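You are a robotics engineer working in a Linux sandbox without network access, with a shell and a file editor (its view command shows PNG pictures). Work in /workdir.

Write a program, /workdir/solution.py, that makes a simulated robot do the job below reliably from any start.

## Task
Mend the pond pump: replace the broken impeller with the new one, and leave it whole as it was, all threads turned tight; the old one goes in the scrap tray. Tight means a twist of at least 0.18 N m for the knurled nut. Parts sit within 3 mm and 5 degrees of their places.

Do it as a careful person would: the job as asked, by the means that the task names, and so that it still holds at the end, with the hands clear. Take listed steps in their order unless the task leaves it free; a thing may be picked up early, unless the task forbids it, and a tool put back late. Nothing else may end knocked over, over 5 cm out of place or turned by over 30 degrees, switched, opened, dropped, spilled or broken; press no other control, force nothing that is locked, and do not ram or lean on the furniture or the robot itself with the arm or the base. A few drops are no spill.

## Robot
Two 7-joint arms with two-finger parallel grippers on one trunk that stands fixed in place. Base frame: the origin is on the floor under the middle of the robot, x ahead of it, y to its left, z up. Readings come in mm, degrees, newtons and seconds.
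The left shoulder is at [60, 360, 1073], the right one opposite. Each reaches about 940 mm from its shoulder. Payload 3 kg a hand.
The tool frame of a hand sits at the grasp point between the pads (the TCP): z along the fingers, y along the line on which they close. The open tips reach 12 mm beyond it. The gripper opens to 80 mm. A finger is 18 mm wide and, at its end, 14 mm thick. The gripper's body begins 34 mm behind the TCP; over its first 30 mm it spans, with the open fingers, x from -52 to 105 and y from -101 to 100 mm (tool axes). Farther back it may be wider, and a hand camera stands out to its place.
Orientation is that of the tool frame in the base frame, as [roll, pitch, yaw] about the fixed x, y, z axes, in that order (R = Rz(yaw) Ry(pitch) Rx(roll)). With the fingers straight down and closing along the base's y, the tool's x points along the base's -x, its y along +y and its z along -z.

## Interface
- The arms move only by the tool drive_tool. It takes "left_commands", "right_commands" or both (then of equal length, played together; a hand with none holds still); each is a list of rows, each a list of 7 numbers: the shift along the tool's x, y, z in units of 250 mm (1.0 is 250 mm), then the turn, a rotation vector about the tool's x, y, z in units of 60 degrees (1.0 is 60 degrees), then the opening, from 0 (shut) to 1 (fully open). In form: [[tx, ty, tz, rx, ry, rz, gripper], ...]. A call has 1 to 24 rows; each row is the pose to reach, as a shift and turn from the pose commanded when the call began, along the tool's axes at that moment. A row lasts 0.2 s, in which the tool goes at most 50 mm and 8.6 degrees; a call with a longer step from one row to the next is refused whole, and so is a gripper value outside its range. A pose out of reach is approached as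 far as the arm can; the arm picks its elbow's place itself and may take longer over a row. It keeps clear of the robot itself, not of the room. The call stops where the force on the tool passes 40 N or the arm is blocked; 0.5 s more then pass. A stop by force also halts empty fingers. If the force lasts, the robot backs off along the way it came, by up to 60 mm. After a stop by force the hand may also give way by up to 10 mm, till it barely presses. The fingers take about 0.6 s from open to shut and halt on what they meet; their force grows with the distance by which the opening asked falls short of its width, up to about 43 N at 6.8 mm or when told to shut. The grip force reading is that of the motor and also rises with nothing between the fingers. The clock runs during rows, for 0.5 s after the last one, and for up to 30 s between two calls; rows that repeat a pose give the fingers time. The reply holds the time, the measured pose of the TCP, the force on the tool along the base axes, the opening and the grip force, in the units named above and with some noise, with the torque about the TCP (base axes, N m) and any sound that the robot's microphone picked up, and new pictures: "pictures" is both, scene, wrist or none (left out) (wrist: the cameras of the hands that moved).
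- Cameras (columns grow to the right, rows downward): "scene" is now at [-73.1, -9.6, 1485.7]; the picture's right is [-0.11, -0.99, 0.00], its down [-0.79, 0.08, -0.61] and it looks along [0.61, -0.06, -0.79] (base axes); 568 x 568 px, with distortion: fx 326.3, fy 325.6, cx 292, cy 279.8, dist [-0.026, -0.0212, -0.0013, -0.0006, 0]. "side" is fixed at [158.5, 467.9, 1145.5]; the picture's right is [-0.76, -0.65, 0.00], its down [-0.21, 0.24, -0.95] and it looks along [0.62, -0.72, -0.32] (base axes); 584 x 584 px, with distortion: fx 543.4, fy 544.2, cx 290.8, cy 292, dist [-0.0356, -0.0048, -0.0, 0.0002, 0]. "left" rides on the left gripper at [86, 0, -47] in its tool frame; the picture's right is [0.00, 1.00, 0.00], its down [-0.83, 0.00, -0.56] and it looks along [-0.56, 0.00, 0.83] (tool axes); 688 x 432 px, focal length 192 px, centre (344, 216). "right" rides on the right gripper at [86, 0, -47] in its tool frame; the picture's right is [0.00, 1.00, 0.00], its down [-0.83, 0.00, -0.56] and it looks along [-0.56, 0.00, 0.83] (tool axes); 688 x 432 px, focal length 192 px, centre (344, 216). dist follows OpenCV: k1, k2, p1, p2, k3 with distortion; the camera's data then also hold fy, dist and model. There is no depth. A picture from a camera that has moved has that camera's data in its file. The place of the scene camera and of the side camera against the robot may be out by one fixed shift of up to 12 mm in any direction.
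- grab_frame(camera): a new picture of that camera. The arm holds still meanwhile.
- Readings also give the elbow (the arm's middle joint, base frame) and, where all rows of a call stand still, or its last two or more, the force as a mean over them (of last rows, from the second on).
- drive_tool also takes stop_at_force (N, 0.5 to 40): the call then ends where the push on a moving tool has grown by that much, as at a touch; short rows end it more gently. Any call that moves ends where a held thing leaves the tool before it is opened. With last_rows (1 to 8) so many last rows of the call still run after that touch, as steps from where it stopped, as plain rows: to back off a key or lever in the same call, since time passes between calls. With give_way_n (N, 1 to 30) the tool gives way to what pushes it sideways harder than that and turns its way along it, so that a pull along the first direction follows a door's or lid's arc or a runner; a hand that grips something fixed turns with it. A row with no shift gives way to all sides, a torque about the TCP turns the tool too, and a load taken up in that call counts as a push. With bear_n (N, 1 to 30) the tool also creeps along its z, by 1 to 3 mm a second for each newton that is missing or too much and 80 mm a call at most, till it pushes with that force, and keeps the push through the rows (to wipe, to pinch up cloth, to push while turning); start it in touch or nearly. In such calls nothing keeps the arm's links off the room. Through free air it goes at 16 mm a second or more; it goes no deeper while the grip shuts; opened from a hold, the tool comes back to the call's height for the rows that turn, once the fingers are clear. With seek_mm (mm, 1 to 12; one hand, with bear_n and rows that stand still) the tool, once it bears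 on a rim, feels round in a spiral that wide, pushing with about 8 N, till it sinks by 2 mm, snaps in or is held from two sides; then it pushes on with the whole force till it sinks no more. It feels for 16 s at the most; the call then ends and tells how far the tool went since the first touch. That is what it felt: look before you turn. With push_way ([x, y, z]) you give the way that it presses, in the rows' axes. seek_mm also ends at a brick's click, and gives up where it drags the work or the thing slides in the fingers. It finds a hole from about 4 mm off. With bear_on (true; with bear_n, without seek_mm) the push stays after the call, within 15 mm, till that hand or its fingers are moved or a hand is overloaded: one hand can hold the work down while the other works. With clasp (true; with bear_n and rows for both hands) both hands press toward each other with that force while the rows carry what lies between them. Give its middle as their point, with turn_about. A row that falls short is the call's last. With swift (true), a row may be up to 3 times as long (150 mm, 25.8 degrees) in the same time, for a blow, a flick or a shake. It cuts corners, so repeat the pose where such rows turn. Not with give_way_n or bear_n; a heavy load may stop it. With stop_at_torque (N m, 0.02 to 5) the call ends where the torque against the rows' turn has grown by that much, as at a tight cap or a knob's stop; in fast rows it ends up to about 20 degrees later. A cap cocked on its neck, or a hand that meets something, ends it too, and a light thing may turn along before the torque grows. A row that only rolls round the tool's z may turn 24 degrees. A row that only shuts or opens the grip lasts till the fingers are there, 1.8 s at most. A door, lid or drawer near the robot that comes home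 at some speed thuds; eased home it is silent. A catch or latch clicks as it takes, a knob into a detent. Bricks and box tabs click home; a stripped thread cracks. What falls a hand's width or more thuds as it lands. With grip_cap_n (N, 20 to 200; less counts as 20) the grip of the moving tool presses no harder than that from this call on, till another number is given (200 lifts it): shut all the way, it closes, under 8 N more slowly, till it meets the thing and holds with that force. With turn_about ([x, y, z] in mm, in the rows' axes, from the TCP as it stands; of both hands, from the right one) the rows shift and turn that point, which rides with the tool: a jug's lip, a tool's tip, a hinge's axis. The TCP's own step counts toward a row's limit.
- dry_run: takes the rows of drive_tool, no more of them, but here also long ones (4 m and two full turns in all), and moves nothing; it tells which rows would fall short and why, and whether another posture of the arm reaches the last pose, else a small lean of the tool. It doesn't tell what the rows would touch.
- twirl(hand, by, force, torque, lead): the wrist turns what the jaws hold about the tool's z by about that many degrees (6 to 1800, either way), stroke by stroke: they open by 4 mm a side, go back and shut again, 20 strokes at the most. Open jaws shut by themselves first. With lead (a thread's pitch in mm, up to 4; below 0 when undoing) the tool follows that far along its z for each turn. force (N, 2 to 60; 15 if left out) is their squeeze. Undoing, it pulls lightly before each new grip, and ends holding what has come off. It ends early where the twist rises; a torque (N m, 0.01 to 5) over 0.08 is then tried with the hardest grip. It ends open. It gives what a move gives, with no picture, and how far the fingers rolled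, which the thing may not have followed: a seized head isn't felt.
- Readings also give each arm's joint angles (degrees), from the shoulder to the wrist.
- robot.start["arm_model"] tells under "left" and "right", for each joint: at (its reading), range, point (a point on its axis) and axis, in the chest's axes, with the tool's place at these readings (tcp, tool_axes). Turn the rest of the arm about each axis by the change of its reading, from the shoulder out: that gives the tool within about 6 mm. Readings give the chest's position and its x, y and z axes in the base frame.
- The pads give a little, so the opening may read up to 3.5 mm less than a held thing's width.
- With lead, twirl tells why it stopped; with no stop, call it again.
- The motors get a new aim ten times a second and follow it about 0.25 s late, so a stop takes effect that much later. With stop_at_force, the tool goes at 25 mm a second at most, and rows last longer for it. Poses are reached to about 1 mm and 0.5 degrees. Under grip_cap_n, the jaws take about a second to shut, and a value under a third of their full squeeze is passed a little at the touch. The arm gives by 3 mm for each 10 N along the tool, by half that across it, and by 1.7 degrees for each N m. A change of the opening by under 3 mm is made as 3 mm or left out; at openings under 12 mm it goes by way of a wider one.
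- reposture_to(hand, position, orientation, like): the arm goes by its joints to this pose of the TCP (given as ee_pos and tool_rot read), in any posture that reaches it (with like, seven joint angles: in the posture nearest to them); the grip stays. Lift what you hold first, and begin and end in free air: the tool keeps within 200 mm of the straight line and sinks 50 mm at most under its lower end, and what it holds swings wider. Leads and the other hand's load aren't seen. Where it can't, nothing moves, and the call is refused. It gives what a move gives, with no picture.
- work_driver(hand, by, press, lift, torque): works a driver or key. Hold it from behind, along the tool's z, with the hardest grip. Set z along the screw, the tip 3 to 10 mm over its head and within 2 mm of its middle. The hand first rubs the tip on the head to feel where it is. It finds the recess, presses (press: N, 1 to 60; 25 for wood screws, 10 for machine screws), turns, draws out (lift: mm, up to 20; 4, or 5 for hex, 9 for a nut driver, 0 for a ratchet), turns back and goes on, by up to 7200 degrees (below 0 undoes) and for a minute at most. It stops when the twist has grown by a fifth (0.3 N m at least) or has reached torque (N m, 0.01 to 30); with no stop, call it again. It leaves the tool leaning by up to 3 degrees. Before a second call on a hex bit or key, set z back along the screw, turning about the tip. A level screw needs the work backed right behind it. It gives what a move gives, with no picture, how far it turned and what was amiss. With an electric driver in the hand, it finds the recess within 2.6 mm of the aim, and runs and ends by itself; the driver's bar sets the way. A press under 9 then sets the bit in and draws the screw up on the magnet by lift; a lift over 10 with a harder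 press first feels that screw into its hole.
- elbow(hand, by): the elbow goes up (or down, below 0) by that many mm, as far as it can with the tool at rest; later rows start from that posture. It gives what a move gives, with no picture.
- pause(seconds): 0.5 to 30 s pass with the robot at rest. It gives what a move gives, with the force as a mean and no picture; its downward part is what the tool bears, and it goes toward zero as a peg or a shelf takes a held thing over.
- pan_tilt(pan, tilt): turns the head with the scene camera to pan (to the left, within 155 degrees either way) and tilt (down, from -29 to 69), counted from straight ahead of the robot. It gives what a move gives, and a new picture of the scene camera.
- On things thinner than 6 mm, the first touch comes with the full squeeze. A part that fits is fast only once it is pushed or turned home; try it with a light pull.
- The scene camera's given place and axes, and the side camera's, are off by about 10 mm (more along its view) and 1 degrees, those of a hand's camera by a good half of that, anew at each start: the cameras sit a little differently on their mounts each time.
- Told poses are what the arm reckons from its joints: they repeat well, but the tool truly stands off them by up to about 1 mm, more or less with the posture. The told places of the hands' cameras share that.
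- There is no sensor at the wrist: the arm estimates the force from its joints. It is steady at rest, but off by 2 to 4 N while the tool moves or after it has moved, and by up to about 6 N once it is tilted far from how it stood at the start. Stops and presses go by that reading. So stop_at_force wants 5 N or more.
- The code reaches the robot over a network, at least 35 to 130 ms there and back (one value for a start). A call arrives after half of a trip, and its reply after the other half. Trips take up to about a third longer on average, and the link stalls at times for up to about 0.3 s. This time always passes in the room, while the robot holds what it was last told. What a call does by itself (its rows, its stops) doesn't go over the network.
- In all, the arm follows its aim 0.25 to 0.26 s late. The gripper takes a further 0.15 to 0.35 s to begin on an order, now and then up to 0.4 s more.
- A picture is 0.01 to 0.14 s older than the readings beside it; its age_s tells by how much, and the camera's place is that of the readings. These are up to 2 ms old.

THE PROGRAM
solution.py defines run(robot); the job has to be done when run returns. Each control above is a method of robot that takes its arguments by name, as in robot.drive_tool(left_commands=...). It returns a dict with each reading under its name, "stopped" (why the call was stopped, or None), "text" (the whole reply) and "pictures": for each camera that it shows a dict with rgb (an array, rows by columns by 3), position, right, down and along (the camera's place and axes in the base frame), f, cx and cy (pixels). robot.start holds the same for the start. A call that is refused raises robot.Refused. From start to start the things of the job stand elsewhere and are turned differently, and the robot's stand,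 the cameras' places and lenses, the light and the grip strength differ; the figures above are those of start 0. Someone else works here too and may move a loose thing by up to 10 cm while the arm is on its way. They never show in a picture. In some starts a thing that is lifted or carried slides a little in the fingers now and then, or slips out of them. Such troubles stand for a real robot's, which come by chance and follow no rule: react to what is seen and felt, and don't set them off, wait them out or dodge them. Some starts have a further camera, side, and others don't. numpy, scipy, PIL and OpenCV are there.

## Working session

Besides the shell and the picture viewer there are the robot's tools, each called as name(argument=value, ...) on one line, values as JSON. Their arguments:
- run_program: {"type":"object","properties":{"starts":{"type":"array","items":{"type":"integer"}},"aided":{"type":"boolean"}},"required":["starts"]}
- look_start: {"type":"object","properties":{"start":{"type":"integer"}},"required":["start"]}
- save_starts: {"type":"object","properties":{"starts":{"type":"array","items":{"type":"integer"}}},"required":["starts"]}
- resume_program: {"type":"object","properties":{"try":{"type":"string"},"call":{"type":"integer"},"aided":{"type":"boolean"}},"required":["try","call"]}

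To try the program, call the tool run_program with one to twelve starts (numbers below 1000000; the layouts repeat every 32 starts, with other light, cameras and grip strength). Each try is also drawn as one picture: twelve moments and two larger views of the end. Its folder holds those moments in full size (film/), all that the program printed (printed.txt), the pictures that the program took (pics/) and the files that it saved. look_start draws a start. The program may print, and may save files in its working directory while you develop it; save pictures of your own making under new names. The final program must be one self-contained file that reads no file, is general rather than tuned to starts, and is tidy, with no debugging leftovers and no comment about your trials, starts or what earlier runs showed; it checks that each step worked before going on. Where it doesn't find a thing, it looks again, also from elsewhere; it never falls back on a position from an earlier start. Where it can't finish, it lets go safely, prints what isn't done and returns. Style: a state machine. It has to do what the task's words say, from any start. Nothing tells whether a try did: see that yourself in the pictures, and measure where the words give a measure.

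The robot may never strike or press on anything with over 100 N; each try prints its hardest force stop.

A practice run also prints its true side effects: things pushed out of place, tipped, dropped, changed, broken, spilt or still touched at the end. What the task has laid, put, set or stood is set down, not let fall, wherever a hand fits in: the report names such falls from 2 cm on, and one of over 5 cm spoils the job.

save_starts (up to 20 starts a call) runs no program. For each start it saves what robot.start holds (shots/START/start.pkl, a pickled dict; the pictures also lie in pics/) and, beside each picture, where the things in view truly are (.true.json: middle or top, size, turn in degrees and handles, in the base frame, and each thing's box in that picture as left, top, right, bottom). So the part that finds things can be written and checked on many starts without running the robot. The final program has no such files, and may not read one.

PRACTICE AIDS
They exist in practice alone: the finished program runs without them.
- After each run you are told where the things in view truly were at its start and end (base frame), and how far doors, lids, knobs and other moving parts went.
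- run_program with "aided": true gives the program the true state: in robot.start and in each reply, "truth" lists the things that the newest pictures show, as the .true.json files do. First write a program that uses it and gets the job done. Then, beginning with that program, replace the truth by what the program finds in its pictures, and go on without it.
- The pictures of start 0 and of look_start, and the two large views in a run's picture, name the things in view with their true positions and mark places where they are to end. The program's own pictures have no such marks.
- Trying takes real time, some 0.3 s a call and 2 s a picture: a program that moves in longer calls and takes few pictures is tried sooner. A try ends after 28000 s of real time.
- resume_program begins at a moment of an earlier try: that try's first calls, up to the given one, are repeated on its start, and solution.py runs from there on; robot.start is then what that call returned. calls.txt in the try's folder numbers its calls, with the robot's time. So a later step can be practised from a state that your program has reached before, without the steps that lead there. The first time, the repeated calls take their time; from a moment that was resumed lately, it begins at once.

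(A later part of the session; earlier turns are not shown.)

```bash
cd /workdir && sed -n 481,924p src/c_job.py
```

```text
        else:
            raise Setback(f'the {part.name} does not keep still')
        arm.go(drawn_back(move.grip, 32), step=8, wait=1)
        if arm.creep(move.grip) and norm(arm.pose - move.grip) > 3:
            self.bad_poses.append(move.grip)
            raise Setback(f'the hand met something beside the {part.name}')
        return move

    def shut_on(self, part, squeeze, rough=False):
        arm, width = self.arm, part.shape.width
        arm.jaws(0.0, squeeze)
        if arm.gap < 0.45 * width if rough else abs(arm.gap - width) > 3:
            self.bad_poses.append(arm.aim)
            part.where = 'lost' if part.where == 'table' else part.where
            raise Setback(f'the fingers missed the {part.name}')

    def plan_move(self, part, goal, may_lean=True):
        move = self.plan(self.arm, part, goal, may_lean)
        if move.cost == np.inf:
            raise Setback(f'the {part.name} is out of reach')
        return move

    def lift(self, part, move):
        """Take up the gripped part, making sure that the pump does not come along."""
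        arm, seated = self.arm, part.where == 'pump'
        self.held_foot = arm.axes.inv().apply(part.stance[:3] - arm.pose[:3]) * (1, move.rough, 1)
        self.held, self.move, part.where = part, move, 'hand'
        if seated:
            first = min(part.shape.lead_in, 20)
            arm.rise(first, step=8, wait=1)
            self.check_hold()
            if arm.push < -12:
                arm.rise(-first, step=4)
                self.let_go('pump', part.stance)
                raise Setback(f'the {part.name} sticks')
            arm.rise(part.shape.lead_in - first, step=14)
            self.check_hold()

    def pick(self, part, goal, may_lean=True):
        """Take a part in a grip that suits its goal. Returns the move."""
        move = self.reach_round(part, lambda: self.plan_move(part, goal, may_lean))
        gently = move.rough or part.shape is NUT and not part.stance[4]
        self.shut_on(part, SOFT_GRIP if gently else HARD_GRIP, move.rough)
        self.lift(part, move)
        return move

    def bring_over(self, move, height):
        """Carry the held part to over its goal. Returns the TCP's height for leaving it there."""
        place = move.stance[:3] - tool_axes(move.leave).apply(self.held_foot)
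        self.travel(raised(joined(place, *move.leave[3:]), height))
        return place[2]

    def let_go(self, where, stance):
        arm, part = self.arm, self.held
        self.held, part.where, part.stance, part.spot = None, where, stance, None
        arm.jaws(self.move.opening)
        arm.go(drawn_back(arm.aim, 32), step=12)

    def put(self, move):
        """Set the held part down on the table or in the tray."""
        over = self.arm.feel_down(self.bring_over(move, 12), 3)
        self.check_hold()
        if not -5 < over < 11:
            self.bumps.append((*move.stance[:2], 15, CLUTTER))
            raise Setback(f'the place for the {self.held.name} is not level')
        self.let_go('lost' if move.stance[4] else 'table', move.stance)

    def set_aside(self, part, away=None):
        """Bring a part to a free place in the fitter's reach, as upright as one move can make it.

        If no hand can get at it, its nearest neighbour is moved away instead.
        """
        choices = [(self.plan(arm, part, goal).cost + 20 * (arm is not self.fitter) + 6 * rank, arm, goal)
                   for arm in self.arms for rank, goal in zip(range(10), self.free_spots(part, arm, away=away))]
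        cost, arm, goal = min(choices, key=lambda choice: choice[0], default=(np.inf, None, None))
        if cost == np.inf:
            gaps = {p: norm(p.xy - part.xy) - p.shape.radius
                    for p in self.parts if p.where == 'table' and p is not part}
            if away is not None or min(gaps.values(), default=np.inf) > 120:
                raise Setback(f'the {part.name} is out of reach')
            self.set_aside(min(gaps, key=gaps.get), away=part.xy)
            return
        part.spot = goal[:2]
        self.use(arm)
        self.put(self.pick(part, goal))
        part.where = 'lost'
        if not self.examine(part, part.stance):
            self.locate(part)

    def install(self, part):
        """Bring a part from the table into its seat, feeling for the seat if it catches."""
        for _ in range(6):
            if not part.stance[4] and self.plan(self.fitter, part, self.seat_of(part), False).cost < 100:
                break
            self.set_aside(part)
        self.measure_pump()
        arm, rest = self.arm, THREAD if part.shape is NUT else 0
        move = self.pick(part, raised(self.seat_of(part), rest), may_lean=part is self.cage)
        z = self.bring_over(move, part.shape.lead_in - rest + 12)
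        error = (arm.pose - arm.aim) * (1, 1, 0, 0, 0)
        arm.go(raised(arm.aim - 0.4 * error, -8), step=4)
        caught = min((part.shape.lead_in - rest) / 2, 10)
        if arm.feel_down(z, caught) > caught:
            self.check_hold()
            arm.play([arm.aim] * 3, bear_n=6, seek_mm=4)
            arm.take_stock()
            if arm.feel_down(z, caught) > caught and not arm.rise(12, step=4, stop_at_force=10):
                raise Setback(f'the {part.name} does not go into its seat')
        self.check_hold()
        if arm.pose[2] < z - 4:
            raise Setback(f'the {part.name} missed its seat')
        self.let_go('pump', move.stance)

    def feel_top(self, part):
        """Feel with shut fingers how far a fitted part stands proud of its seat."""
        arm = self.arm
        if norm(arm.aim[:2] - part.xy) > 30 or arm.aim[2] > part.stance[2] + part.shape.grip + 40:
            self.travel(drawn_back(self.plan_move(part, part.stance).grip, 32))
        z = part.shape.seat + part.shape.height + tip_depth(arm.aim[4])
        arm.jaws(0.0)
        arm.go(joined(part.xy, z + 12, *arm.aim[3:]))
        return arm.feel_down(z, 1.5)

    def check_seat(self, part):
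        proud = self.feel_top(part)
        self.arm.rise(15)
        if abs(proud) > 2.5:
            part.where, part.stance = 'table', raised(self.seat_of(part), proud)
            raise Setback(f'the {part.name} is not down in its seat')
        part.stance = self.seat_of(part)

    def drag_pump(self, xy, turn):
        """Slide the closed pump by the cover's tube, taking part of its weight."""
        arm, cover = self.arm, self.cover
        spin = np.clip(turn - self.stud_turn, -15, 15)
        self.reach_round(cover, lambda: self.plan_move(cover, joined(xy, DECK, self.stud_turn + spin, 0)))
        self.shut_on(cover, HARD_GRIP)
        arm.rise(7, step=4)
        arm.go(arm.aim + joined(xy - self.pump, 0, spin, 0), step=6, wait=2)
        arm.rise(-7, step=3, wait=1)
        arm.jaws(COVER.opening)
        arm.go(drawn_back(arm.aim, 40), step=12)
        self.move_pump(xy)
        self.look_at_pump()
        if norm(self.pump - xy) > 12:
            raise Setback('the pump did not follow the hand')

    def stroke(self, nut, start, end, squeeze):
        """Take a new grip on a nut at one yaw, and turn it to another along its thread."""
        arm = self.arm
        if arm.opening == 0:
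            arm.jaws(NUT.opening)
        arm.go(joined(arm.aim[:3], start, 0))
        self.shut_on(nut, squeeze)
        rise = max((end - start) / 360, NUT.seat - nut.stance[2])
        stopped = arm.go(arm.aim + (0, 0, rise, end - start, 0))
        if stopped:
            raise Setback('the fingers lost their hold on a nut')
        nut.stance[2] += rise

    def reach_round_nut(self, nut, yaw):
        self.reach_round(nut, lambda: Move(0, self.arm, joined(nut.xy, nut.stance[2] + NUT.grip, yaw, 0), NUT.opening))

    def unscrew(self, nut, last_yaw):
        """Turn a nut off its thread, and end holding it at the given yaw."""
        arm = self.arm
        low, high = arm.yaw_range(nut.xy)
        self.reach_round_nut(nut, low)
        for _ in range(20):
            if nut.stance[2] + (last_yaw - low) / 360 < NUT.seat + THREAD + 0.2:
                self.stroke(nut, low, high, HARD_GRIP)
                continue
            self.stroke(nut, low, last_yaw, SOFT_GRIP)
            z = arm.pose[2]
            arm.rise(3.5, wait=1)
            if arm.pose[2] > z + 2:
                nut.stance[2] += arm.pose[2] - z
                return
            arm.rise(-4.5)
            nut.stance[2] -= 1
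        raise Setback('a nut does not come off')

    def final_twist(self, nut, yaw):
        """Turn a nut on in small steps with the hardest grip. Returns the twist that it stood, in N m."""
        def twist_after_step():
            arm.go(arm.aim - (0, 0, 0, 5, 0))
            return arm.twist

        arm = self.arm
        arm.jaws(NUT.opening)
        arm.go(joined(arm.aim[:3], yaw, 0))
        idle = np.mean([twist_after_step() for _ in range(6)])
        self.shut_on(nut, HARD_GRIP)
        twists = []
        while len(twists) < 14 and (len(twists) < 3 or min(twists[-3:]) < 0.3):
            twists.append(twist_after_step() - idle)
        return np.mean(sorted(twists)[-3:])

    def screw_down(self, nut):
        arm = self.arm
        low, high = arm.yaw_range(nut.xy)
        self.reach_round_nut(nut, high)
        while nut.stance[2] > NUT.seat + 0.05:
            self.stroke(nut, high, max(low, high - 360 * (nut.stance[2] - NUT.seat)), SOFT_GRIP)
        for _ in range(4):
            tight = self.final_twist(nut, low + 200) > 0.23
            if tight:
                break
            self.stroke(nut, high, low, SOFT_GRIP)
        arm.jaws(NUT.opening)
        arm.rise(24, step=12)
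        proud = self.feel_top(nut)
        arm.rise(15)
        if not tight or abs(proud) > 1.7:
            nut.stance[2] = NUT.seat + max(proud, 0)
            nut.where = 'table' if proud > THREAD - 1.5 else 'pump'
            raise Setback('a nut is not tight yet')

    def free_hand(self):
        """Set down what is held, open the fingers and draw them back."""
        arm, part = self.arm, self.held
        if part:
            move = self.plan_leave(part, replace(self.move, cost=0), self.free_spot(part, arm))
            if move.cost == np.inf:
                raise Setback(f'the {part.name} cannot be set down')
            self.put(move)
        elif arm and arm.aim[2] < TABLE + 170:
            arm.jaws(max(arm.opening, min(arm.gap + 8, 80.0)))
            arm.go(drawn_back(arm.aim, 35), step=15)


# ---------------------------------------------------------------- the job

class State(Enum):
    SURVEY = 'find the pump, the new impeller and the tray'
    CAGE_OFF = 'take the cage off'
    PUMP_NEAR = 'draw the pump within reach'
    NUTS_OFF = 'undo the nuts'
    COVER_OFF = 'take the cover off'
    OLD_OUT = 'put the broken impeller in the tray'
    NEW_IN = 'seat the new impeller'
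    COVER_ON = 'seat the cover'
    NUTS_ON = 'turn the nuts tight'
    PUMP_BACK = 'slide the pump back to its place'
    CAGE_ON = 'press the cage on'
    DONE = 'nothing'


class Job(Worker):
    """The state machine. Each state has the method of its name, which returns the next state."""

    TRIES = 8

    def __init__(self, robot):
        super().__init__(robot)
        self.tight = []

    def run(self):
        state, setbacks = State.SURVEY, 0
        while state is not State.DONE and setbacks < self.TRIES:
            try:
                if setbacks:
                    self.free_hand()
                if state is not State.SURVEY:
                    self.tidy_up()
                state, setbacks = getattr(self, state.name.lower())(), 0
            except (Setback, self.robot.Refused) as setback:
                setbacks += 1
                print(f'Trying to {state.value}: {setback}.')
        self.withdraw()
        undone = list(State)[list(State).index(state):-1]
        print('Not done: ' + '; '.join(s.value for s in undone) if undone else 'The pump is mended.')

    def tidy_up(self):
        """Find what has gone astray, and clear away what lies against the pump or in its path."""
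        for part in self.parts:
            if part.where == 'lost':
                self.locate(part)
            if part.where == 'table' and self.in_the_way(part):
                self.set_aside(part)

    def withdraw(self):
        try:
            if self.held:
                self.arm.feel_down(TABLE + self.held.shape.grip, 3)
                self.let_go('lost', self.held.stance)
            elif self.arm and self.arm.opening == 0 and self.arm.gap > 5:
                self.free_hand()
            self.rest()
        except (Setback, self.robot.Refused) as setback:
            print(f'Withdrawing: {setback}.')

    def survey(self):
        self.rest()
        views = {}
        for arm in sorted(self.arms, key=lambda arm: -arm.sign * arm.aim[1]):
            arm.unwind(arm.ahead(383, 7, TABLE + 370, lean=-18))
            arm.play([arm.aim] * 2, picture=True)
            views[arm] = View(arm.reply['pictures'][arm.side], arm.mount)
        self.find_pump(views)
        self.calibrate(doubt=20)
        self.home = self.bench = self.pump
        view = views[self.fitter]
        view.remount(self.fitter.mount)
        self.table = TableMap(view, self.pump)
        views = [view, *views.values(), *self.look_round(self.pump, TABLE + 300)]
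        self.tray = next((xy for xy in map(self.table.find_tray, views) if xy is not None), None)
        if self.tray is None:
            raise Setback('the tray is not to be seen')
        found = [entry for view in views[1:] for entry in NEW_LOOK.find(
            view, self.pump, 600, [TABLE], NEW_LOOK.rests, lambda xy: self.table.at(self.table.inland, xy) > 0)]
        self.new.moved_to(max(found, key=lambda entry: entry[0])[1] if found else self.cage.stance)
        self.new.where = 'lost'
        self.locate(self.new)
        self.plan_places(self.arms)
        return State.CAGE_OFF

    def find_pump(self, views):
        """Look more closely at what seemed to be the cage from afar, till it is found."""
        levels, leeway = CAGE.seat + np.array([-12, 0, 12]), (5, 5, 5, 0, 0)
        found = [entry for view in views.values()
                 for entry in CAGE_LOOK.find(view, np.zeros(2), 1050, levels, leeway=leeway)]
        for _, stance in sorted(found, key=lambda entry: -entry[0]):
            self.rest()
            self.move_pump(stance[:2])
            self.fitter = max(self.arms, key=lambda arm: arm.slack(stance))
            for arm in self.arms:
                if arm is not self.fitter:
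                    arm.unwind(arm.resting)
            self.use(self.fitter)
            closer = CAGE_LOOK.find(self.look_round(self.pump, TABLE + 270)[0], self.pump, 200, levels, leeway=leeway)
            if closer and closer[0][0] > 0.6:
                self.move_pump(closer[0][1][:2])
                return
        raise Setback('the pump is not to be seen')

    def cage_off(self):
        if self.cage.where == 'pump':
            self.use(self.fitter)
            self.put(self.pick(self.cage, self.free_spot(self.cage)))
        return State.PUMP_NEAR

    def pump_near(self):
        self.look_at_pump()
        if self.home_turn is None:
            self.home_turn = self.stud_turn
        if min(self.fitter.slack(raised(nut.stance, NUT.grip)) for nut in self.nuts) < 10:
            self.drag_pump(self.bench, self.stud_turn)
        return State.NUTS_OFF

    def nuts_off(self):
        for nut in self.nuts:
            if nut.where == 'pump':
                self.look_at_pump()
                move = self.plan_move(nut, self.free_spot(nut), may_lean=False)
                self.unscrew(nut, move.grip[3])
                self.lift(nut, move)
                self.put(move)
                return State.NUTS_OFF
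        return State.COVER_OFF

    def cover_off(self):
        if self.cover.where == 'pump':
            self.use(self.fitter)
            self.put(self.pick(self.cover, self.free_spot(self.cover), may_lean=False))
        return State.OLD_OUT

    def old_out(self):
        def in_tray():
            return joined(self.tray, TABLE + 4, 0, 0)

        old, seated = self.old, self.old.where == 'pump'
        if old.where == 'tray':
            return State.NEW_IN
        move = min((self.plan(arm, old, in_tray(), not seated) for arm in ([self.fitter] if seated else self.arms)),
                   key=lambda move: move.cost)
        if move.arm:
            self.use(move.arm)
            self.look_at_tray()
            self.put(self.pick(old, in_tray(), not seated))
            self.look_at_tray()
            if norm(old.xy - self.tray) < 35:
                old.where = 'tray'
        elif seated or self.plan(self.fitter, old, joined(old.xy, old.floor, 0, 0)).arm:
            self.use(self.fitter)
            carrier = max(self.arms, key=lambda arm: arm.slack(in_tray()))
            self.put(self.pick(old, self.free_spot(old, carrier, self.tray), not seated))
            if not any(self.plan(arm, old, in_tray()).arm for arm in self.arms):
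                raise Setback('the tray is out of reach')
        else:
            self.set_aside(old)
        return State.OLD_OUT

    def new_in(self):
        if self.new.where != 'pump':
            self.install(self.new)
        self.check_seat(self.new)
        return State.COVER_ON

    def cover_on(self):
        if self.cover.where != 'pump':
            self.install(self.cover)
        self.check_seat(self.cover)
        return State.NUTS_ON

    def nuts_on(self):
        for nut in self.nuts:
            if nut not in self.tight:
                if nut.where != 'pump':
                    self.install(nut)
                self.screw_down(nut)
                self.tight.append(nut)
                return State.NUTS_ON
        return State.PUMP_BACK

    def pump_back(self):
        self.look_at_pump()
        for _ in range(4):
            if norm(self.pump - self.home) > 12 or abs(self.stud_turn - self.home_turn) > 14:
                self.drag_pump(self.home, self.home_turn)
        return State.CAGE_ON

    def cage_on(self):
        if self.cage.where != 'pump':
            self.install(self.cage)
        arm, snapped = self.arm, False
        proud = self.feel_top(self.cage)
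        touch = arm.aim
        for depth in (8, 3, 3, 3, 3) if 0 < proud < 8 else ():
            arm.rise(-depth, step=2, wait=2)
            snapped = arm.heard('snap')
            if snapped or arm.push > 31:
                break
        arm.go(raised(touch, 12), step=8)
        proud = self.feel_top(self.cage)
        arm.rise(15)
        if abs(proud) > (3 if snapped else 1.2):
            self.cage.where = 'table'
            raise Setback('the cage did not snap on')
        return State.DONE


def run(robot):
    Job(robot).run()
```

```bash
cd /workdir && cat src/d_dev.py src/e_inject.py hs.py ht.py keep.sh rep.sh lg.sh ff.sh crop2.py; cat /tmp/h0.txt | cut -c1-200 | tail -70
```

```text
# ================= development harness
import pickle, sys, traceback, time
np.set_printoptions(precision=1, suppress=True, linewidth=220)
LOG = open('log.txt', 'w')
def log(*a): print(*a, file=LOG, flush=True)
_print = print
def print(*a, **k):
    _print(*a, **k)
    if 'file' not in k: _print('!!', *a, file=LOG, flush=True)
class D: n = 0; seen = {}; truth = []; known = {}; calls = 0; job = None; cpu = time.process_time(); target = None
def _stack():
    names = []; f = sys._getframe(2)
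    while f and f.f_code.co_name != 'run':
        if f.f_code.co_name not in ('play', 'go', 'call', '_call', 'wrapper', '<listcomp>', '<lambda>'): names.append(f.f_code.co_name)
        f = f.f_back
    return names[::-1]
def _state(j):
    idx = lambda x, l: None if x is None else l.index(x)
    return dict(parts=[{k: v for k, v in vars(q).items() if k not in ('shape', 'figure')} for q in j.parts],
                arms=[{k: v for k, v in vars(a).items() if k not in ('robot', 'reply')} for a in j.arms],
                job={k: v for k, v in vars(j).items() if k in ('tray', 'pump', 'home', 'bench', 'stud_turn', 'home_turn', 'bumps', 'held_foot')},
                fitter=idx(j.fitter, j.arms), arm=idx(j.arm, j.arms), held=idx(j.held, j.parts), tight=[idx(n, j.parts) for n in j.tight])
_call0 = Arm.call
def _call(s, control, **k):
    D.calls += 1; cpu = time.process_time() - D.cpu
    try: out = _call0(s, control, **k)
    except Exception as e:
        log(D.calls, 'REFUSED', control, str(e)[:300], '.'.join(_stack()), k if control != 'drive_tool' else ''); raise
    r = s.reply; st = _stack()
    ex = [x[:130] for x in r['text'].split('\n') if not x.startswith(('left_', 'right_', 'time_s', 'chest', 'head pan', 'pictures')) and 'joints allow' not in x]
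    if control == 'reposture_to': ex.append(f"q {s.reading('joint angles')}")
    if s.side == 'right' and s.reading('elbow')[1] < -400: ex.append(f"elbow {s.reading('elbow')}")
    if cpu > 2: ex.append(f'cpu {cpu:.1f}')
    log(D.calls, f"{r['time_s']:.0f}s", s.side[0], '.'.join(st), s.pose, 'F', s.reading('contact_force'), 'T', s.reading('wrist_torque')[2], 'g', s.gap, *ex)
    if s.side in (r.get('pictures') or {}):
        p = dict(r['pictures'][s.side]); p['png'] = cv2.imencode('.png', np.asarray(p.pop('rgb'))[..., ::-1])[1].tobytes()
        p.update(cam=s.side, tag='.'.join(st), truth=r.get('truth'), mount=s.mount, call=D.calls, read={k: v for k, v in r.items() if k not in ('pictures', 'truth', 'arm_model')},
                 state=_state(D.job), target=D.target)
        D.n += 1; pickle.dump(p, open(f'v{D.n:03d}.pkl', 'wb'))
        D.truth = t = r.get('truth') or []
        new = [f"{x['name']} {[int(v) for v in x['centre']]} y{x['yaw']:.0f} t{x.get('tilt')}" for x in t if 'centre' in x and D.seen.get(str(x['centre']) + x['name']) != (x['yaw'], x.get('tilt'))]
        log('     pic', D.n, '; '.join(new))
        for x in t:
            if 'centre' in x: D.seen[str(x['centre']) + x['name']] = (x['yaw'], x.get('tilt'))
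            D.known[x['name']] = x
    D.cpu = time.process_time()
    return out
Arm.call = _call
def _trace(cls, name, show=lambda s, a, out: out):
    f = getattr(cls, name)
    def wrapper(s, *a, **k):
        if a and isinstance(a[0], Part): D.target = D.job.parts.index(a[0])
        out = f(s, *a, **k); v = show(s, a, out)
        log('     =', name, getattr(a[0], 'name', '') if a else '', v if not isinstance(v, float) else round(v, 2)); return out
    setattr(cls, name, wrapper)
for _n in ('feel_top', 'free_spot', 'final_twist'): _trace(Job, _n)
for _n in ('sight', 'locate'): _trace(Job, _n, lambda s, a, o: f'{a[0].where} {a[0].stance}')
_trace(Job, 'examine', lambda s, a, o: f'{o} {a[0].where} {a[0].stance}')
_trace(Job, 'plan_move', lambda s, a, o: f'cost {o.cost:.0f} grip {o.grip} leave {o.leave} stance {o.stance}')
_trace(Job, 'look_at_pump', lambda s, a, o: f'{s.pump} {s.stud_turn:.1f}')
_trace(Job, 'look_at_tray', lambda s, a, o: f'{s.tray}')
_trace(Job, 'plan_places', lambda s, a, o: f'bench {s.bench} tray {s.tray}')
_trace(Job, 'calibrate', lambda s, a, o: f'{np.round(s.arm.mount, 2).tolist()} {s.pump}')
for _n in ('find', 'hunt'): _trace(Figure, _n, lambda s, a, o: s.tint + ' ' + ' '.join(f'{c:.2f}{t}' for c, t in o[:3]))
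def _checkpoint(name):
    f = getattr(Job, name)
    def wrapper(s):
        log('=====', name, 'after call', D.calls)
        if s.table is not None and not hasattr(D, 'table'): D.table = 1; pickle.dump(vars(s.table), open('table.pkl', 'wb'))
        pickle.dump(_state(s), open(f's{D.calls:04d}_{name}.pkl', 'wb'))
        return f(s)
    setattr(Job, name, wrapper)
for _s in list(State)[:-1]: _checkpoint(_s.name.lower())
def run(robot):
    D.job = Job(robot)
    try: D.job.run()
    except Exception: print(traceback.format_exc())


# ================= development only: let parts fall on purpose, to test the recovery
class I: rng = None; plan = {}; armed = None; count = {}
_lift0, _play0 = Job.lift, Arm.play
def _lift(s, part, move):
    if I.rng is None:
        I.rng = np.random.default_rng(int(np.asarray(s.robot.start['pictures']['scene']['rgb']).sum()))
        keys = [(k, w) for k in range(7) for w in ('pump', 'table') if (k, w) != (6, 'pump')]
        p = np.array([WEIGHTS[k] for k, w in keys], float)
        I.plan = {keys[i] for i in I.rng.choice(len(keys), DROPS, replace=False, p=p / p.sum())}
        log('INJECT plan', I.plan)
    key = (s.parts.index(part), part.where); start = s.arm.aim.copy(); I.armed = None
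    _lift0(s, part, move)
    if key in I.plan:
        I.plan.remove(key); I.armed = (start, I.rng.uniform(50, 140))
def _play(s, path, picture=False, **options):
    if I.armed and D.job.held and not options:
        far = [k for k, p in enumerate(path) if norm(p[:3] - I.armed[0][:3]) > I.armed[1]]
        if far:
            I.armed = None; k = far[0]
            if k > 0: _play0(s, path[:k])
            s.opening = s.gap + 10
            _play0(s, [(s.aim + path[k]) / 2, path[k], path[k], path[k], path[k]])
            log('INJECT drop', D.job.held.name, s.pose)
            s.opening = 0.0
            s.reply = dict(s.reply, stopped='the held thing left the tool'); s.take_stock()
            return s.reply['stopped']
    return _play0(s, path, picture, **options)
Job.lift, Arm.play = _lift, _play
WEIGHTS, DROPS = (0.7, 0.7, 1, 1, 1, 2, 4), 3
"""collect stored searches into data/hunts.pkl"""
import pickle,glob,os,re,numpy as np
H=[]
for d in sorted(glob.glob('data/0*_start*')):
    if d<'data/020' or not os.path.exists(d+'/log.txt'): continue
    group=[]; last=''
    for l in open(d+'/log.txt'):
        if re.match(r'\d+ \d+s',l): last=l
        m=re.match(r' +pic (\d+)',l)
        if m and '.scan.look_round' in last: group.append(int(m.group(1)))
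        if '= hunt' in l and group: H.append((d,group,l.split()[2])); group=[]
pickle.dump(H,open('data/hunts.pkl','wb')); print(len(H))
import sys
from vis import *
exec(open('src/c_job.py').read())
np.set_printoptions(precision=1)
class R: start=pickle.load(open('shots/0/start.pkl','rb'))
def setup(d,g):
    P=[load(f'{d}/v{n:03d}.pkl') for n in g]; st=P[0]['state']; j=Job(R)
    for q,v in zip(j.parts,st['parts']): vars(q).update(v)
    vars(j).update(st['job']); j.table=TableMap.__new__(TableMap); vars(j.table).update(pickle.load(open(d+'/table.pkl','rb')))
    V=[View(p,p['mount']) for p in P]
    for v in V: j.table.add(v)
    j.use=lambda a:None; j.arm=j.arms[P[0]['cam']=='right']; j.look_round=lambda *a:V
    return j,P,V
def case(d,g,tint):
    j,P,V=setup(d,g); part=[q for q in j.parts if q.where=='lost' and q.figure.tint==tint][0]
    xy=np.array(P[0]['read'][P[0]['cam']+'_ee_pos'][:2]); close=len(g)==3
    T=[t for p in P for t in p['truth'] if t['name']==part.name and all(norm(np.array(t['centre'][:2])-q.xy)>8 for q in j.parts if q.where!='lost' and q.name==part.name)]
    T=[t for t in T if norm(np.array(t['centre'][:2])-xy)<(150 if close else 180)]
    T=min(T,key=lambda t:norm(np.array(t['centre'][:2])-xy),default=None)
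    if T and close and norm(np.array(T['centre'][:2])-xy)>45: xy=np.array(T['centre'][:2])+5
    t0=time.time(); F=j.scan(part,xy,800,60 if close else 180,()); t0=time.time()-t0
    mid=lambda s:s[:3]+part.shape.height/2*axis_of(s)
    tl=lambda s:np.degrees(np.arccos(axis_of(s)[2]))
    txt=f"{d[5:]} {g[0]}x{len(g)} {tint[:5]} {t0:.0f}s "
    if not F: return txt+('NONE BAD' if T else 'none')
    c,s=F[0]; txt+=f"{c:.2f} {mid(s)} t{tl(s):.0f}"
    other=[c for c,o in F if norm(mid(o)-mid(s))>25]
    if T:
        e=norm(mid(s)-T['centre']); bad=e>(4 if close else 15) or close and (abs(tl(s)-T['tilt'])>8 or c<0.5)
        txt+=f" | err {e:.1f} t{T['tilt']} next {max(other,default=0):.2f}"+(f" BAD {T['centre']}" if bad else '')
    else: txt+=' | no truth'
    return txt
if __name__=='__main__':
    from multiprocessing import Pool
    cv2.setNumThreads(1)
    H=[h for h in pickle.load(open('data/hunts.pkl','rb')) if eval(sys.argv[1],dict(d=h[0],g=h[1],t=h[2]))]
    with Pool(2) as pool:
        for r in pool.starmap(case,H,1): print(' '.join(r.split()))
#!/bin/bash
# move the newest run's pickles to data/
n=$(ls runs | tail -1 | cut -d_ -f1)
for d in runs/${n}_*; do b=$(basename $d); mkdir -p data/$b; mv $d/*.pkl data/$b/ 2>/dev/null; cp $d/log.txt data/$b/ 2>/dev/null; rm -rf $d/pics; done; echo $n; date
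#!/bin/bash
for d in data/$1_*; do echo "== $d $(grep -c . $d/log.txt)"; grep -h '^!!\|INJECT drop\|leant on\|REFUSED\|Traceback\|Error' $d/log.txt | sed 's/  */ /g; s/^\([0-9]* [0-9]*s [lr] [a-z_.]*\).*\(leant on.*\)/\1 \2/' | grep -v "${2:-slipped out}" | uniq -c | cut -c5-170; grep -h 'stops so far' $d/log.txt | sed 's/^\([0-9]* [0-9]*s [lr] [a-z_.]*\).*stops so far: \([0-9]*\), the hardest at \([0-9]*\) N.*/\1 STOP \2 \3/' | awk '{k=$(NF-1); if(k!=p)print; p=k}'; done
#!/bin/bash
# lg.sh dir pattern before after max
grep -m${5:-1} -B${3:-5} -A${4:-2} -- "$2" data/$1/log.txt | sed 's/  */ /g; s/stops so far: [0-9]*, the hardest at [0-9]* N//; s/ in row [0-9]* ([a-z]* hand)//; s/: the force on the tool changed.*/ touch/; s/\[ /[/g; s/ \]/]/g; s/\. / /g; s/\._play//g; s/\._lift//g' | cut -c1-${W:-230}
#!/bin/bash
a=$1; b=$2; m=$(( (a+b)/2 ))
OMP_NUM_THREADS=1 python3 fake.py "range($a,$m)" ${3:-0.2} > /tmp/f1.txt 2>&1 &
sleep 1; OMP_NUM_THREADS=1 python3 fake.py "range($m,$b)" ${3:-0.2} > /tmp/f2.txt 2>&1; wait
cat /tmp/f1.txt /tmp/f2.txt | awk '/^[0-9]+ OK/{h=$0; n++; next} /^[0-9]+ FAIL/{h=""} {if(h!=""){print h; h=""} print} END{print n" OK"}'
from vis import *
def crop(p,c,half=28,size=200,items=()):
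    v=View(p,p['mount']); c=np.array(c,float); d=c-v.place; d/=norm(d)
    r=np.cross(d,UP); r/=norm(r); u=np.cross(d,r)
    g=np.linspace(-half,half,size); X=c+g[None,:,None]*r+g[:,None,None]*u
    uv=v.pixel(X).astype(np.float32); im=cv2.remap(p['rgb'],uv[...,0],uv[...,1],cv2.INTER_CUBIC)
    return (255*(im/255.)**0.7).astype(np.uint8)
def pic(d,n): return load(f'data/{d}/v{n:03d}.pkl')
020_start37 55x3 dark 3s 0.80 [638.9 489.7 756.3] t0 | err 0.8 t0 next 0.00
020_start37 60x3 dark 2s 0.75 [609.7 548.1 756.6] t0 | err 1.3 t0 next 0.00
020_start39 17x3 blue 5s 0.72 [758.8 314.2 774. ] t0 | err 0.3 t0 next 0.21
020_start39 37x3 blue 4s 0.71 [724.5 236.9 774. ] t0 | err 0.5 t0 next 0.23
020_start39 41x3 blue 4s 0.72 [657.6 98.9 774. ] t0 | err 0.6 t0 next 0.18
020_start39 58x3 glint 11s 0.46 [ 732.9 -248.1 750.2] t48 | err 6.5 t134 next 0.00 BAD [728.0, -246.0, 754.0]
020_start39 65x3 glint 11s 0.50 [707.3 -61.2 834.6] t0 | no truth
020_start39 73x3 glint 11s 0.52 [707.4 -61.1 834.8] t0 | no truth
020_start39 80x3 glint 11s 0.48 [707.7 -61.2 834.5] t0 | no truth
020_start39 85x3 glint 11s 0.25 [733.4 -13.4 809.8] t38 | no truth
020_start39 90x3 glint 14s 0.48 [828.8 286.5 766.4] t40 | no truth
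020_start39 95x3 glint 11s 0.46 [ 730.9 -246.7 750.8] t40 | err 4.4 t134 next 0.12 BAD [728.0, -246.0, 754.0]
020_start39 104x3 glint 6s 0.31 [ 751.4 -293.5 746.3] t57 | err 53.5 t134 next 0.24 BAD [728.0, -246.0, 754.0]
020_start39 107x3 glint 10s 0.30 [ 785.3 -523.8 831.1] t49 | no truth
020_start39 110x3 glint 8s 0.33 [ 725.6 -607.5 771.3] t84 | no truth
020_start39 115x3 glint 11s 0.56 [707.5 -61.1 834.7] t0 | no truth
020_start39 121x3 glint 11s 0.50 [706.9 -61.3 834.1] t0 | no truth
020_start39 126x3 glint 11s 0.29 [721.5 0.2 750.5] t94 | no truth
020_start39 131x3 glint 14s 0.42 [834.2 289.5 759.8] t0 | no truth
020_start39 134x3 glint 13s 0.41 [833.4 290.6 758.1] t0 | no truth
020_start39 139x3 glint 11s 0.42 [ 728.2 -246. 755.4] t48 | err 1.4 t134 next 0.20 BAD [728.0, -246.0, 754.0]
020_start39 148x3 glint 11s 0.70 [ 728.2 -247. 754.2] t39 | err 1.1 t134 next 0.00 BAD [728.0, -246.0, 754.0]
020_start39 154x3 glint 8s 0.65 [ 641.3 -300. 749.2] t180 | no truth
020_start39 158x3 glint 9s 0.63 [ 624.5 -291. 749.6] t180 | no truth
020_start39 162x3 glint 9s 0.61 [ 652.2 -283.2 749.3] t180 | err 1.5 t180 next 0.00
020_start39 166x3 glint 9s 0.63 [ 627. -292.3 749.4] t180 | err 1.6 t180 next 0.00
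020_start39 170x3 glint 9s 0.65 [ 650.7 -280.7 749.5] t180 | no truth
020_start39 174x3 glint 9s 0.64 [ 626.1 -294.7 749.5] t180 | err 1.6 t180 next 0.00
020_start39 183x3 glint 9s 0.63 [ 663.5 -219.5 749.4] t180 | err 1.6 t180 next 0.00
020_start39 187x3 glint 8s 0.67 [ 663.4 -304.9 748.9] t0 | err 1.1 t0 next 0.00
020_start39 214x3 green 19s 0.85 [ 763.6 -436.3 777.1] t0 | err 0.8 t0 next 0.00
020_start40 17x3 blue 4s 0.66 [693.2 320.3 774.2] t0 | err 0.9 t0 next 0.28
020_start40 37x3 blue 3s 0.79 [619.4 172.4 766.2] t129 | err 1.3 t129 next 0.26
020_start40 41x3 blue 3s 0.62 [ 587.5 -494.3 762.5] t69 | err 2.8 t70 next 0.20
020_start40 45x3 blue 4s 0.66 [ 595.8 -508.7 774.2] t0 | err 0.7 t0 next 0.24
020_start40 62x3 glint 9s 0.74 [ 708.7 -253.9 749.2] t0 | err 1.6 t0 next 0.00
020_start40 76x3 glint 9s 0.75 [ 681.7 -368.3 749.3] t0 | err 1.9 t0 next 0.00
020_start40 90x3 glint 7s 0.74 [ 670. -354. 749.4] t0 | err 1.8 t0 next 0.23
020_start43 12x3 blue 5s 0.74 [643.2 498.4 773.5] t0 | err 0.8 t0 next 0.00
020_start43 21x3 glint 7s 0.80 [777.6 308.7 748.5] t0 | err 0.7 t0 next 0.00
020_start43 44x3 blue 5s 0.63 [658.3 453.1 761.3] t69 | err 1.0 t70 next 0.21
020_start43 48x3 blue 4s 0.67 [627.3 588.3 773.6] t0 | err 0.6 t0 next 0.26
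020_start43 81x3 green 17s 0.84 [647.7 -20.5 777.1] t0 | err 0.6 t0 next 0.23
020_start46 12x3 blue 4s 0.73 [761.8 409.7 773.6] t0 | err 0.9 t0 next 0.00
020_start46 25x3 glint 11s 0.78 [676. -26.3 748.5] t0 | err 0.9 t0 next 0.00
020_start46 52x3 glint 8s 0.81 [756.1 403.1 748.6] t0 | err 0.6 t0 next 0.21
020_start46 66x3 glint 8s 0.74 [698.7 253.4 748.6] t0 | err 1.0 t0 next 0.00
020_start46 75x3 glint 9s 0.78 [769.8 324.6 748.7] t0 | err 0.9 t0 next 0.17
020_start51 12x3 blue 4s 0.71 [745.4 251.8 773.8] t0 | err 0.9 t0 next 0.29
020_start51 23x3 glint 10s 0.83 [794.3 164.3 748.7] t0 | err 0.8 t0 next 0.00
020_start51 30x3 glint 14s 0.84 [689. 236.6 748.6] t0 | err 0.9 t0 next 0.17
020_start51 51x3 blue 4s 0.61 [730. 163. 773.9] t0 | err 0.2 t0 next 0.00
020_start51 55x3 blue 4s 0.71 [753.9 220.4 773.7] t0 | err 0.5 t0 next 0.00
020_start51 67x3 glint 7s 0.82 [770. 252. 748.8] t0 | err 1.3 t0 next 0.00
020_start51 81x3 glint 8s 0.83 [777.5 200. 748.6] t0 | err 1.2 t0 next 0.00
020_start53 12x3 blue 3s 0.72 [553.4 486.3 765.2] t129 | err 0.5 t128 next 0.21
020_start53 21x3 glint 12s 0.53 [716.4 195.8 813.9] t42 | err 44.8 t90 next 0.37 BAD [716.0, 238.0, 829.0]
020_start58 12x3 blue 5s 0.66 [578.8 265.2 774. ] t0 | err 0.8 t0 next 0.19
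020_start58 25x3 glint 10s 0.77 [676.1 126.6 749.2] t0 | err 1.2 t0 next 0.00
020_start58 39x3 brown 7s 0.64 [657.5 13.1 762.2] t69 | err 1.3 t70 next 0.26
020_start58 51x3 blue 4s 0.67 [592.8 261.7 774.1] t0 | err 0.4 t0 next 0.00
020_start58 73x3 glint 9s 0.64 [697.8 53. 749.4] t0 | err 1.4 t0 next 0.00
020_start62 12x3 blue 4s 0.74 [533.1 507.3 773.6] t0 | err 0.5 t0 next 0.29
020_start62 27x3 brown 6s 0.66 [750. 255.1 774. ] t0 | err 0.1 t0 next 0.21
020_start62 31x3 brown 4s 0.70 [794.2 211.8 773.6] t0 | err 0.5 t0 next 0.23
020_start62 43x3 blue 4s 0.73 [599.8 460. 762.2] t71 | err 1.4 t70 next 0.22
020_start62 47x3 blue 4s 0.65 [627.3 805. 761.9] t71 | err 0.9 t71 next 0.29
020_start62 52x3 blue 4s 0.70 [809.8 380.3 773.8] t0 | err 0.9 t0 next 0.20
020_start62 74x3 glint 8s 0.84 [649.8 465.7 748.5] t0 | err 0.9 t0 next 0.00
020_start62 78x3 glint 11s 0.85 [737.9 492.5 748.7] t0 | err 0.8 t0 next 0.30
```

```bash
cd /workdir && cat src/[a-c]_*.py > solution.py && cp -r src src_v3 && cat ed.py vis.py && W=260 ./lg.sh 020_start58 "stops so far: 1" 6 3
```

```text
def sub(f,a,b):
    s=open(f).read(); assert s.count(a)==1,(a,s.count(a)); open(f,'w').write(s.replace(a,b))
def between(f,a,b,new):
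    s=open(f).read(); assert s.count(a)==1,(a,s.count(a)); i=s.index(a); j=s.index(b,i+len(a)); open(f,'w').write(s[:i]+new+s[j:])
from dev import *
import time,os
exec(open('src/a_motion.py').read()); exec(open('src/b_vision.py').read())
def draw(p,v,items,sc=3,half=None):
    im=cv2.resize((255*(p['rgb']/255.)**0.7).astype(np.uint8),None,fx=sc,fy=sc,interpolation=cv2.INTER_CUBIC); A=[]
    for f,s in items:
        px,n,seen=f.outline(v,s); A.append(px)
        for q in px[seen]: cv2.circle(im,tuple(np.round((q+.5)*sc-.5).astype(int).tolist()),1,(255,255,0),-1)
    if half==0: return im
    A=np.concatenate(A); c=(A.max(0)+A.min(0))/2*sc; h=int((half or np.ptp(A,axis=0).max()/2+10)*sc)
    return cv2.resize(cv2.getRectSubPix(im,(2*h,2*h),tuple(c.tolist())),(300,300),interpolation=cv2.INTER_AREA)
250 596s l new_in.install [728.4 221.7 877.6 14.9 -0.2] F [-0.1 0.6 2.2] T -0.03 g 13.2
251 601s l new_in.install.feel_down.rise [728.4 221.9 825.8 14.9 -0.2] F [0.7 -0.2 2.7] T -0.09 g 13.2 stopped touch
252 602s l new_in.install.let_go.jaws [728.4 221.9 825.7 14.9 -0.2] F [0.7 -0.2 2.8] T -0.1 g 34.4
253 603s l new_in.install.let_go [728.4 221.7 857.8 14.9 -0.2] F [0.5 -0.4 1.5] T -0.06 g 34.4
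254 604s l new_in.check_seat.feel_top.jaws [728.3 221.6 858.1 14.9 -0.2] F [0.4 -0.4 1.6] T -0.05 g 0.0
255 605s l new_in.check_seat.feel_top [728.3 221.7 854 14.9 -0.2] F [1 -0.2 2.5] T -0.12 g 0.0
256 607s l new_in.check_seat.feel_top.feel_down.rise [728.1 221.5 842.1 14.9 -0.2] F [0.7 0.6 1.6] T -0.02 g 0.0  stopped: the force on the tool passed its limit at 40 N (the readings are from after the stop); the commanded
 = feel_top new impeller 0.1
257 608s l new_in.check_seat.rise [728.1 221.8 856.9 14.9 -0.2] F [0.2 -0.8 1.6] T -0.01 g 0.0 
===== cover_on after call 257
```

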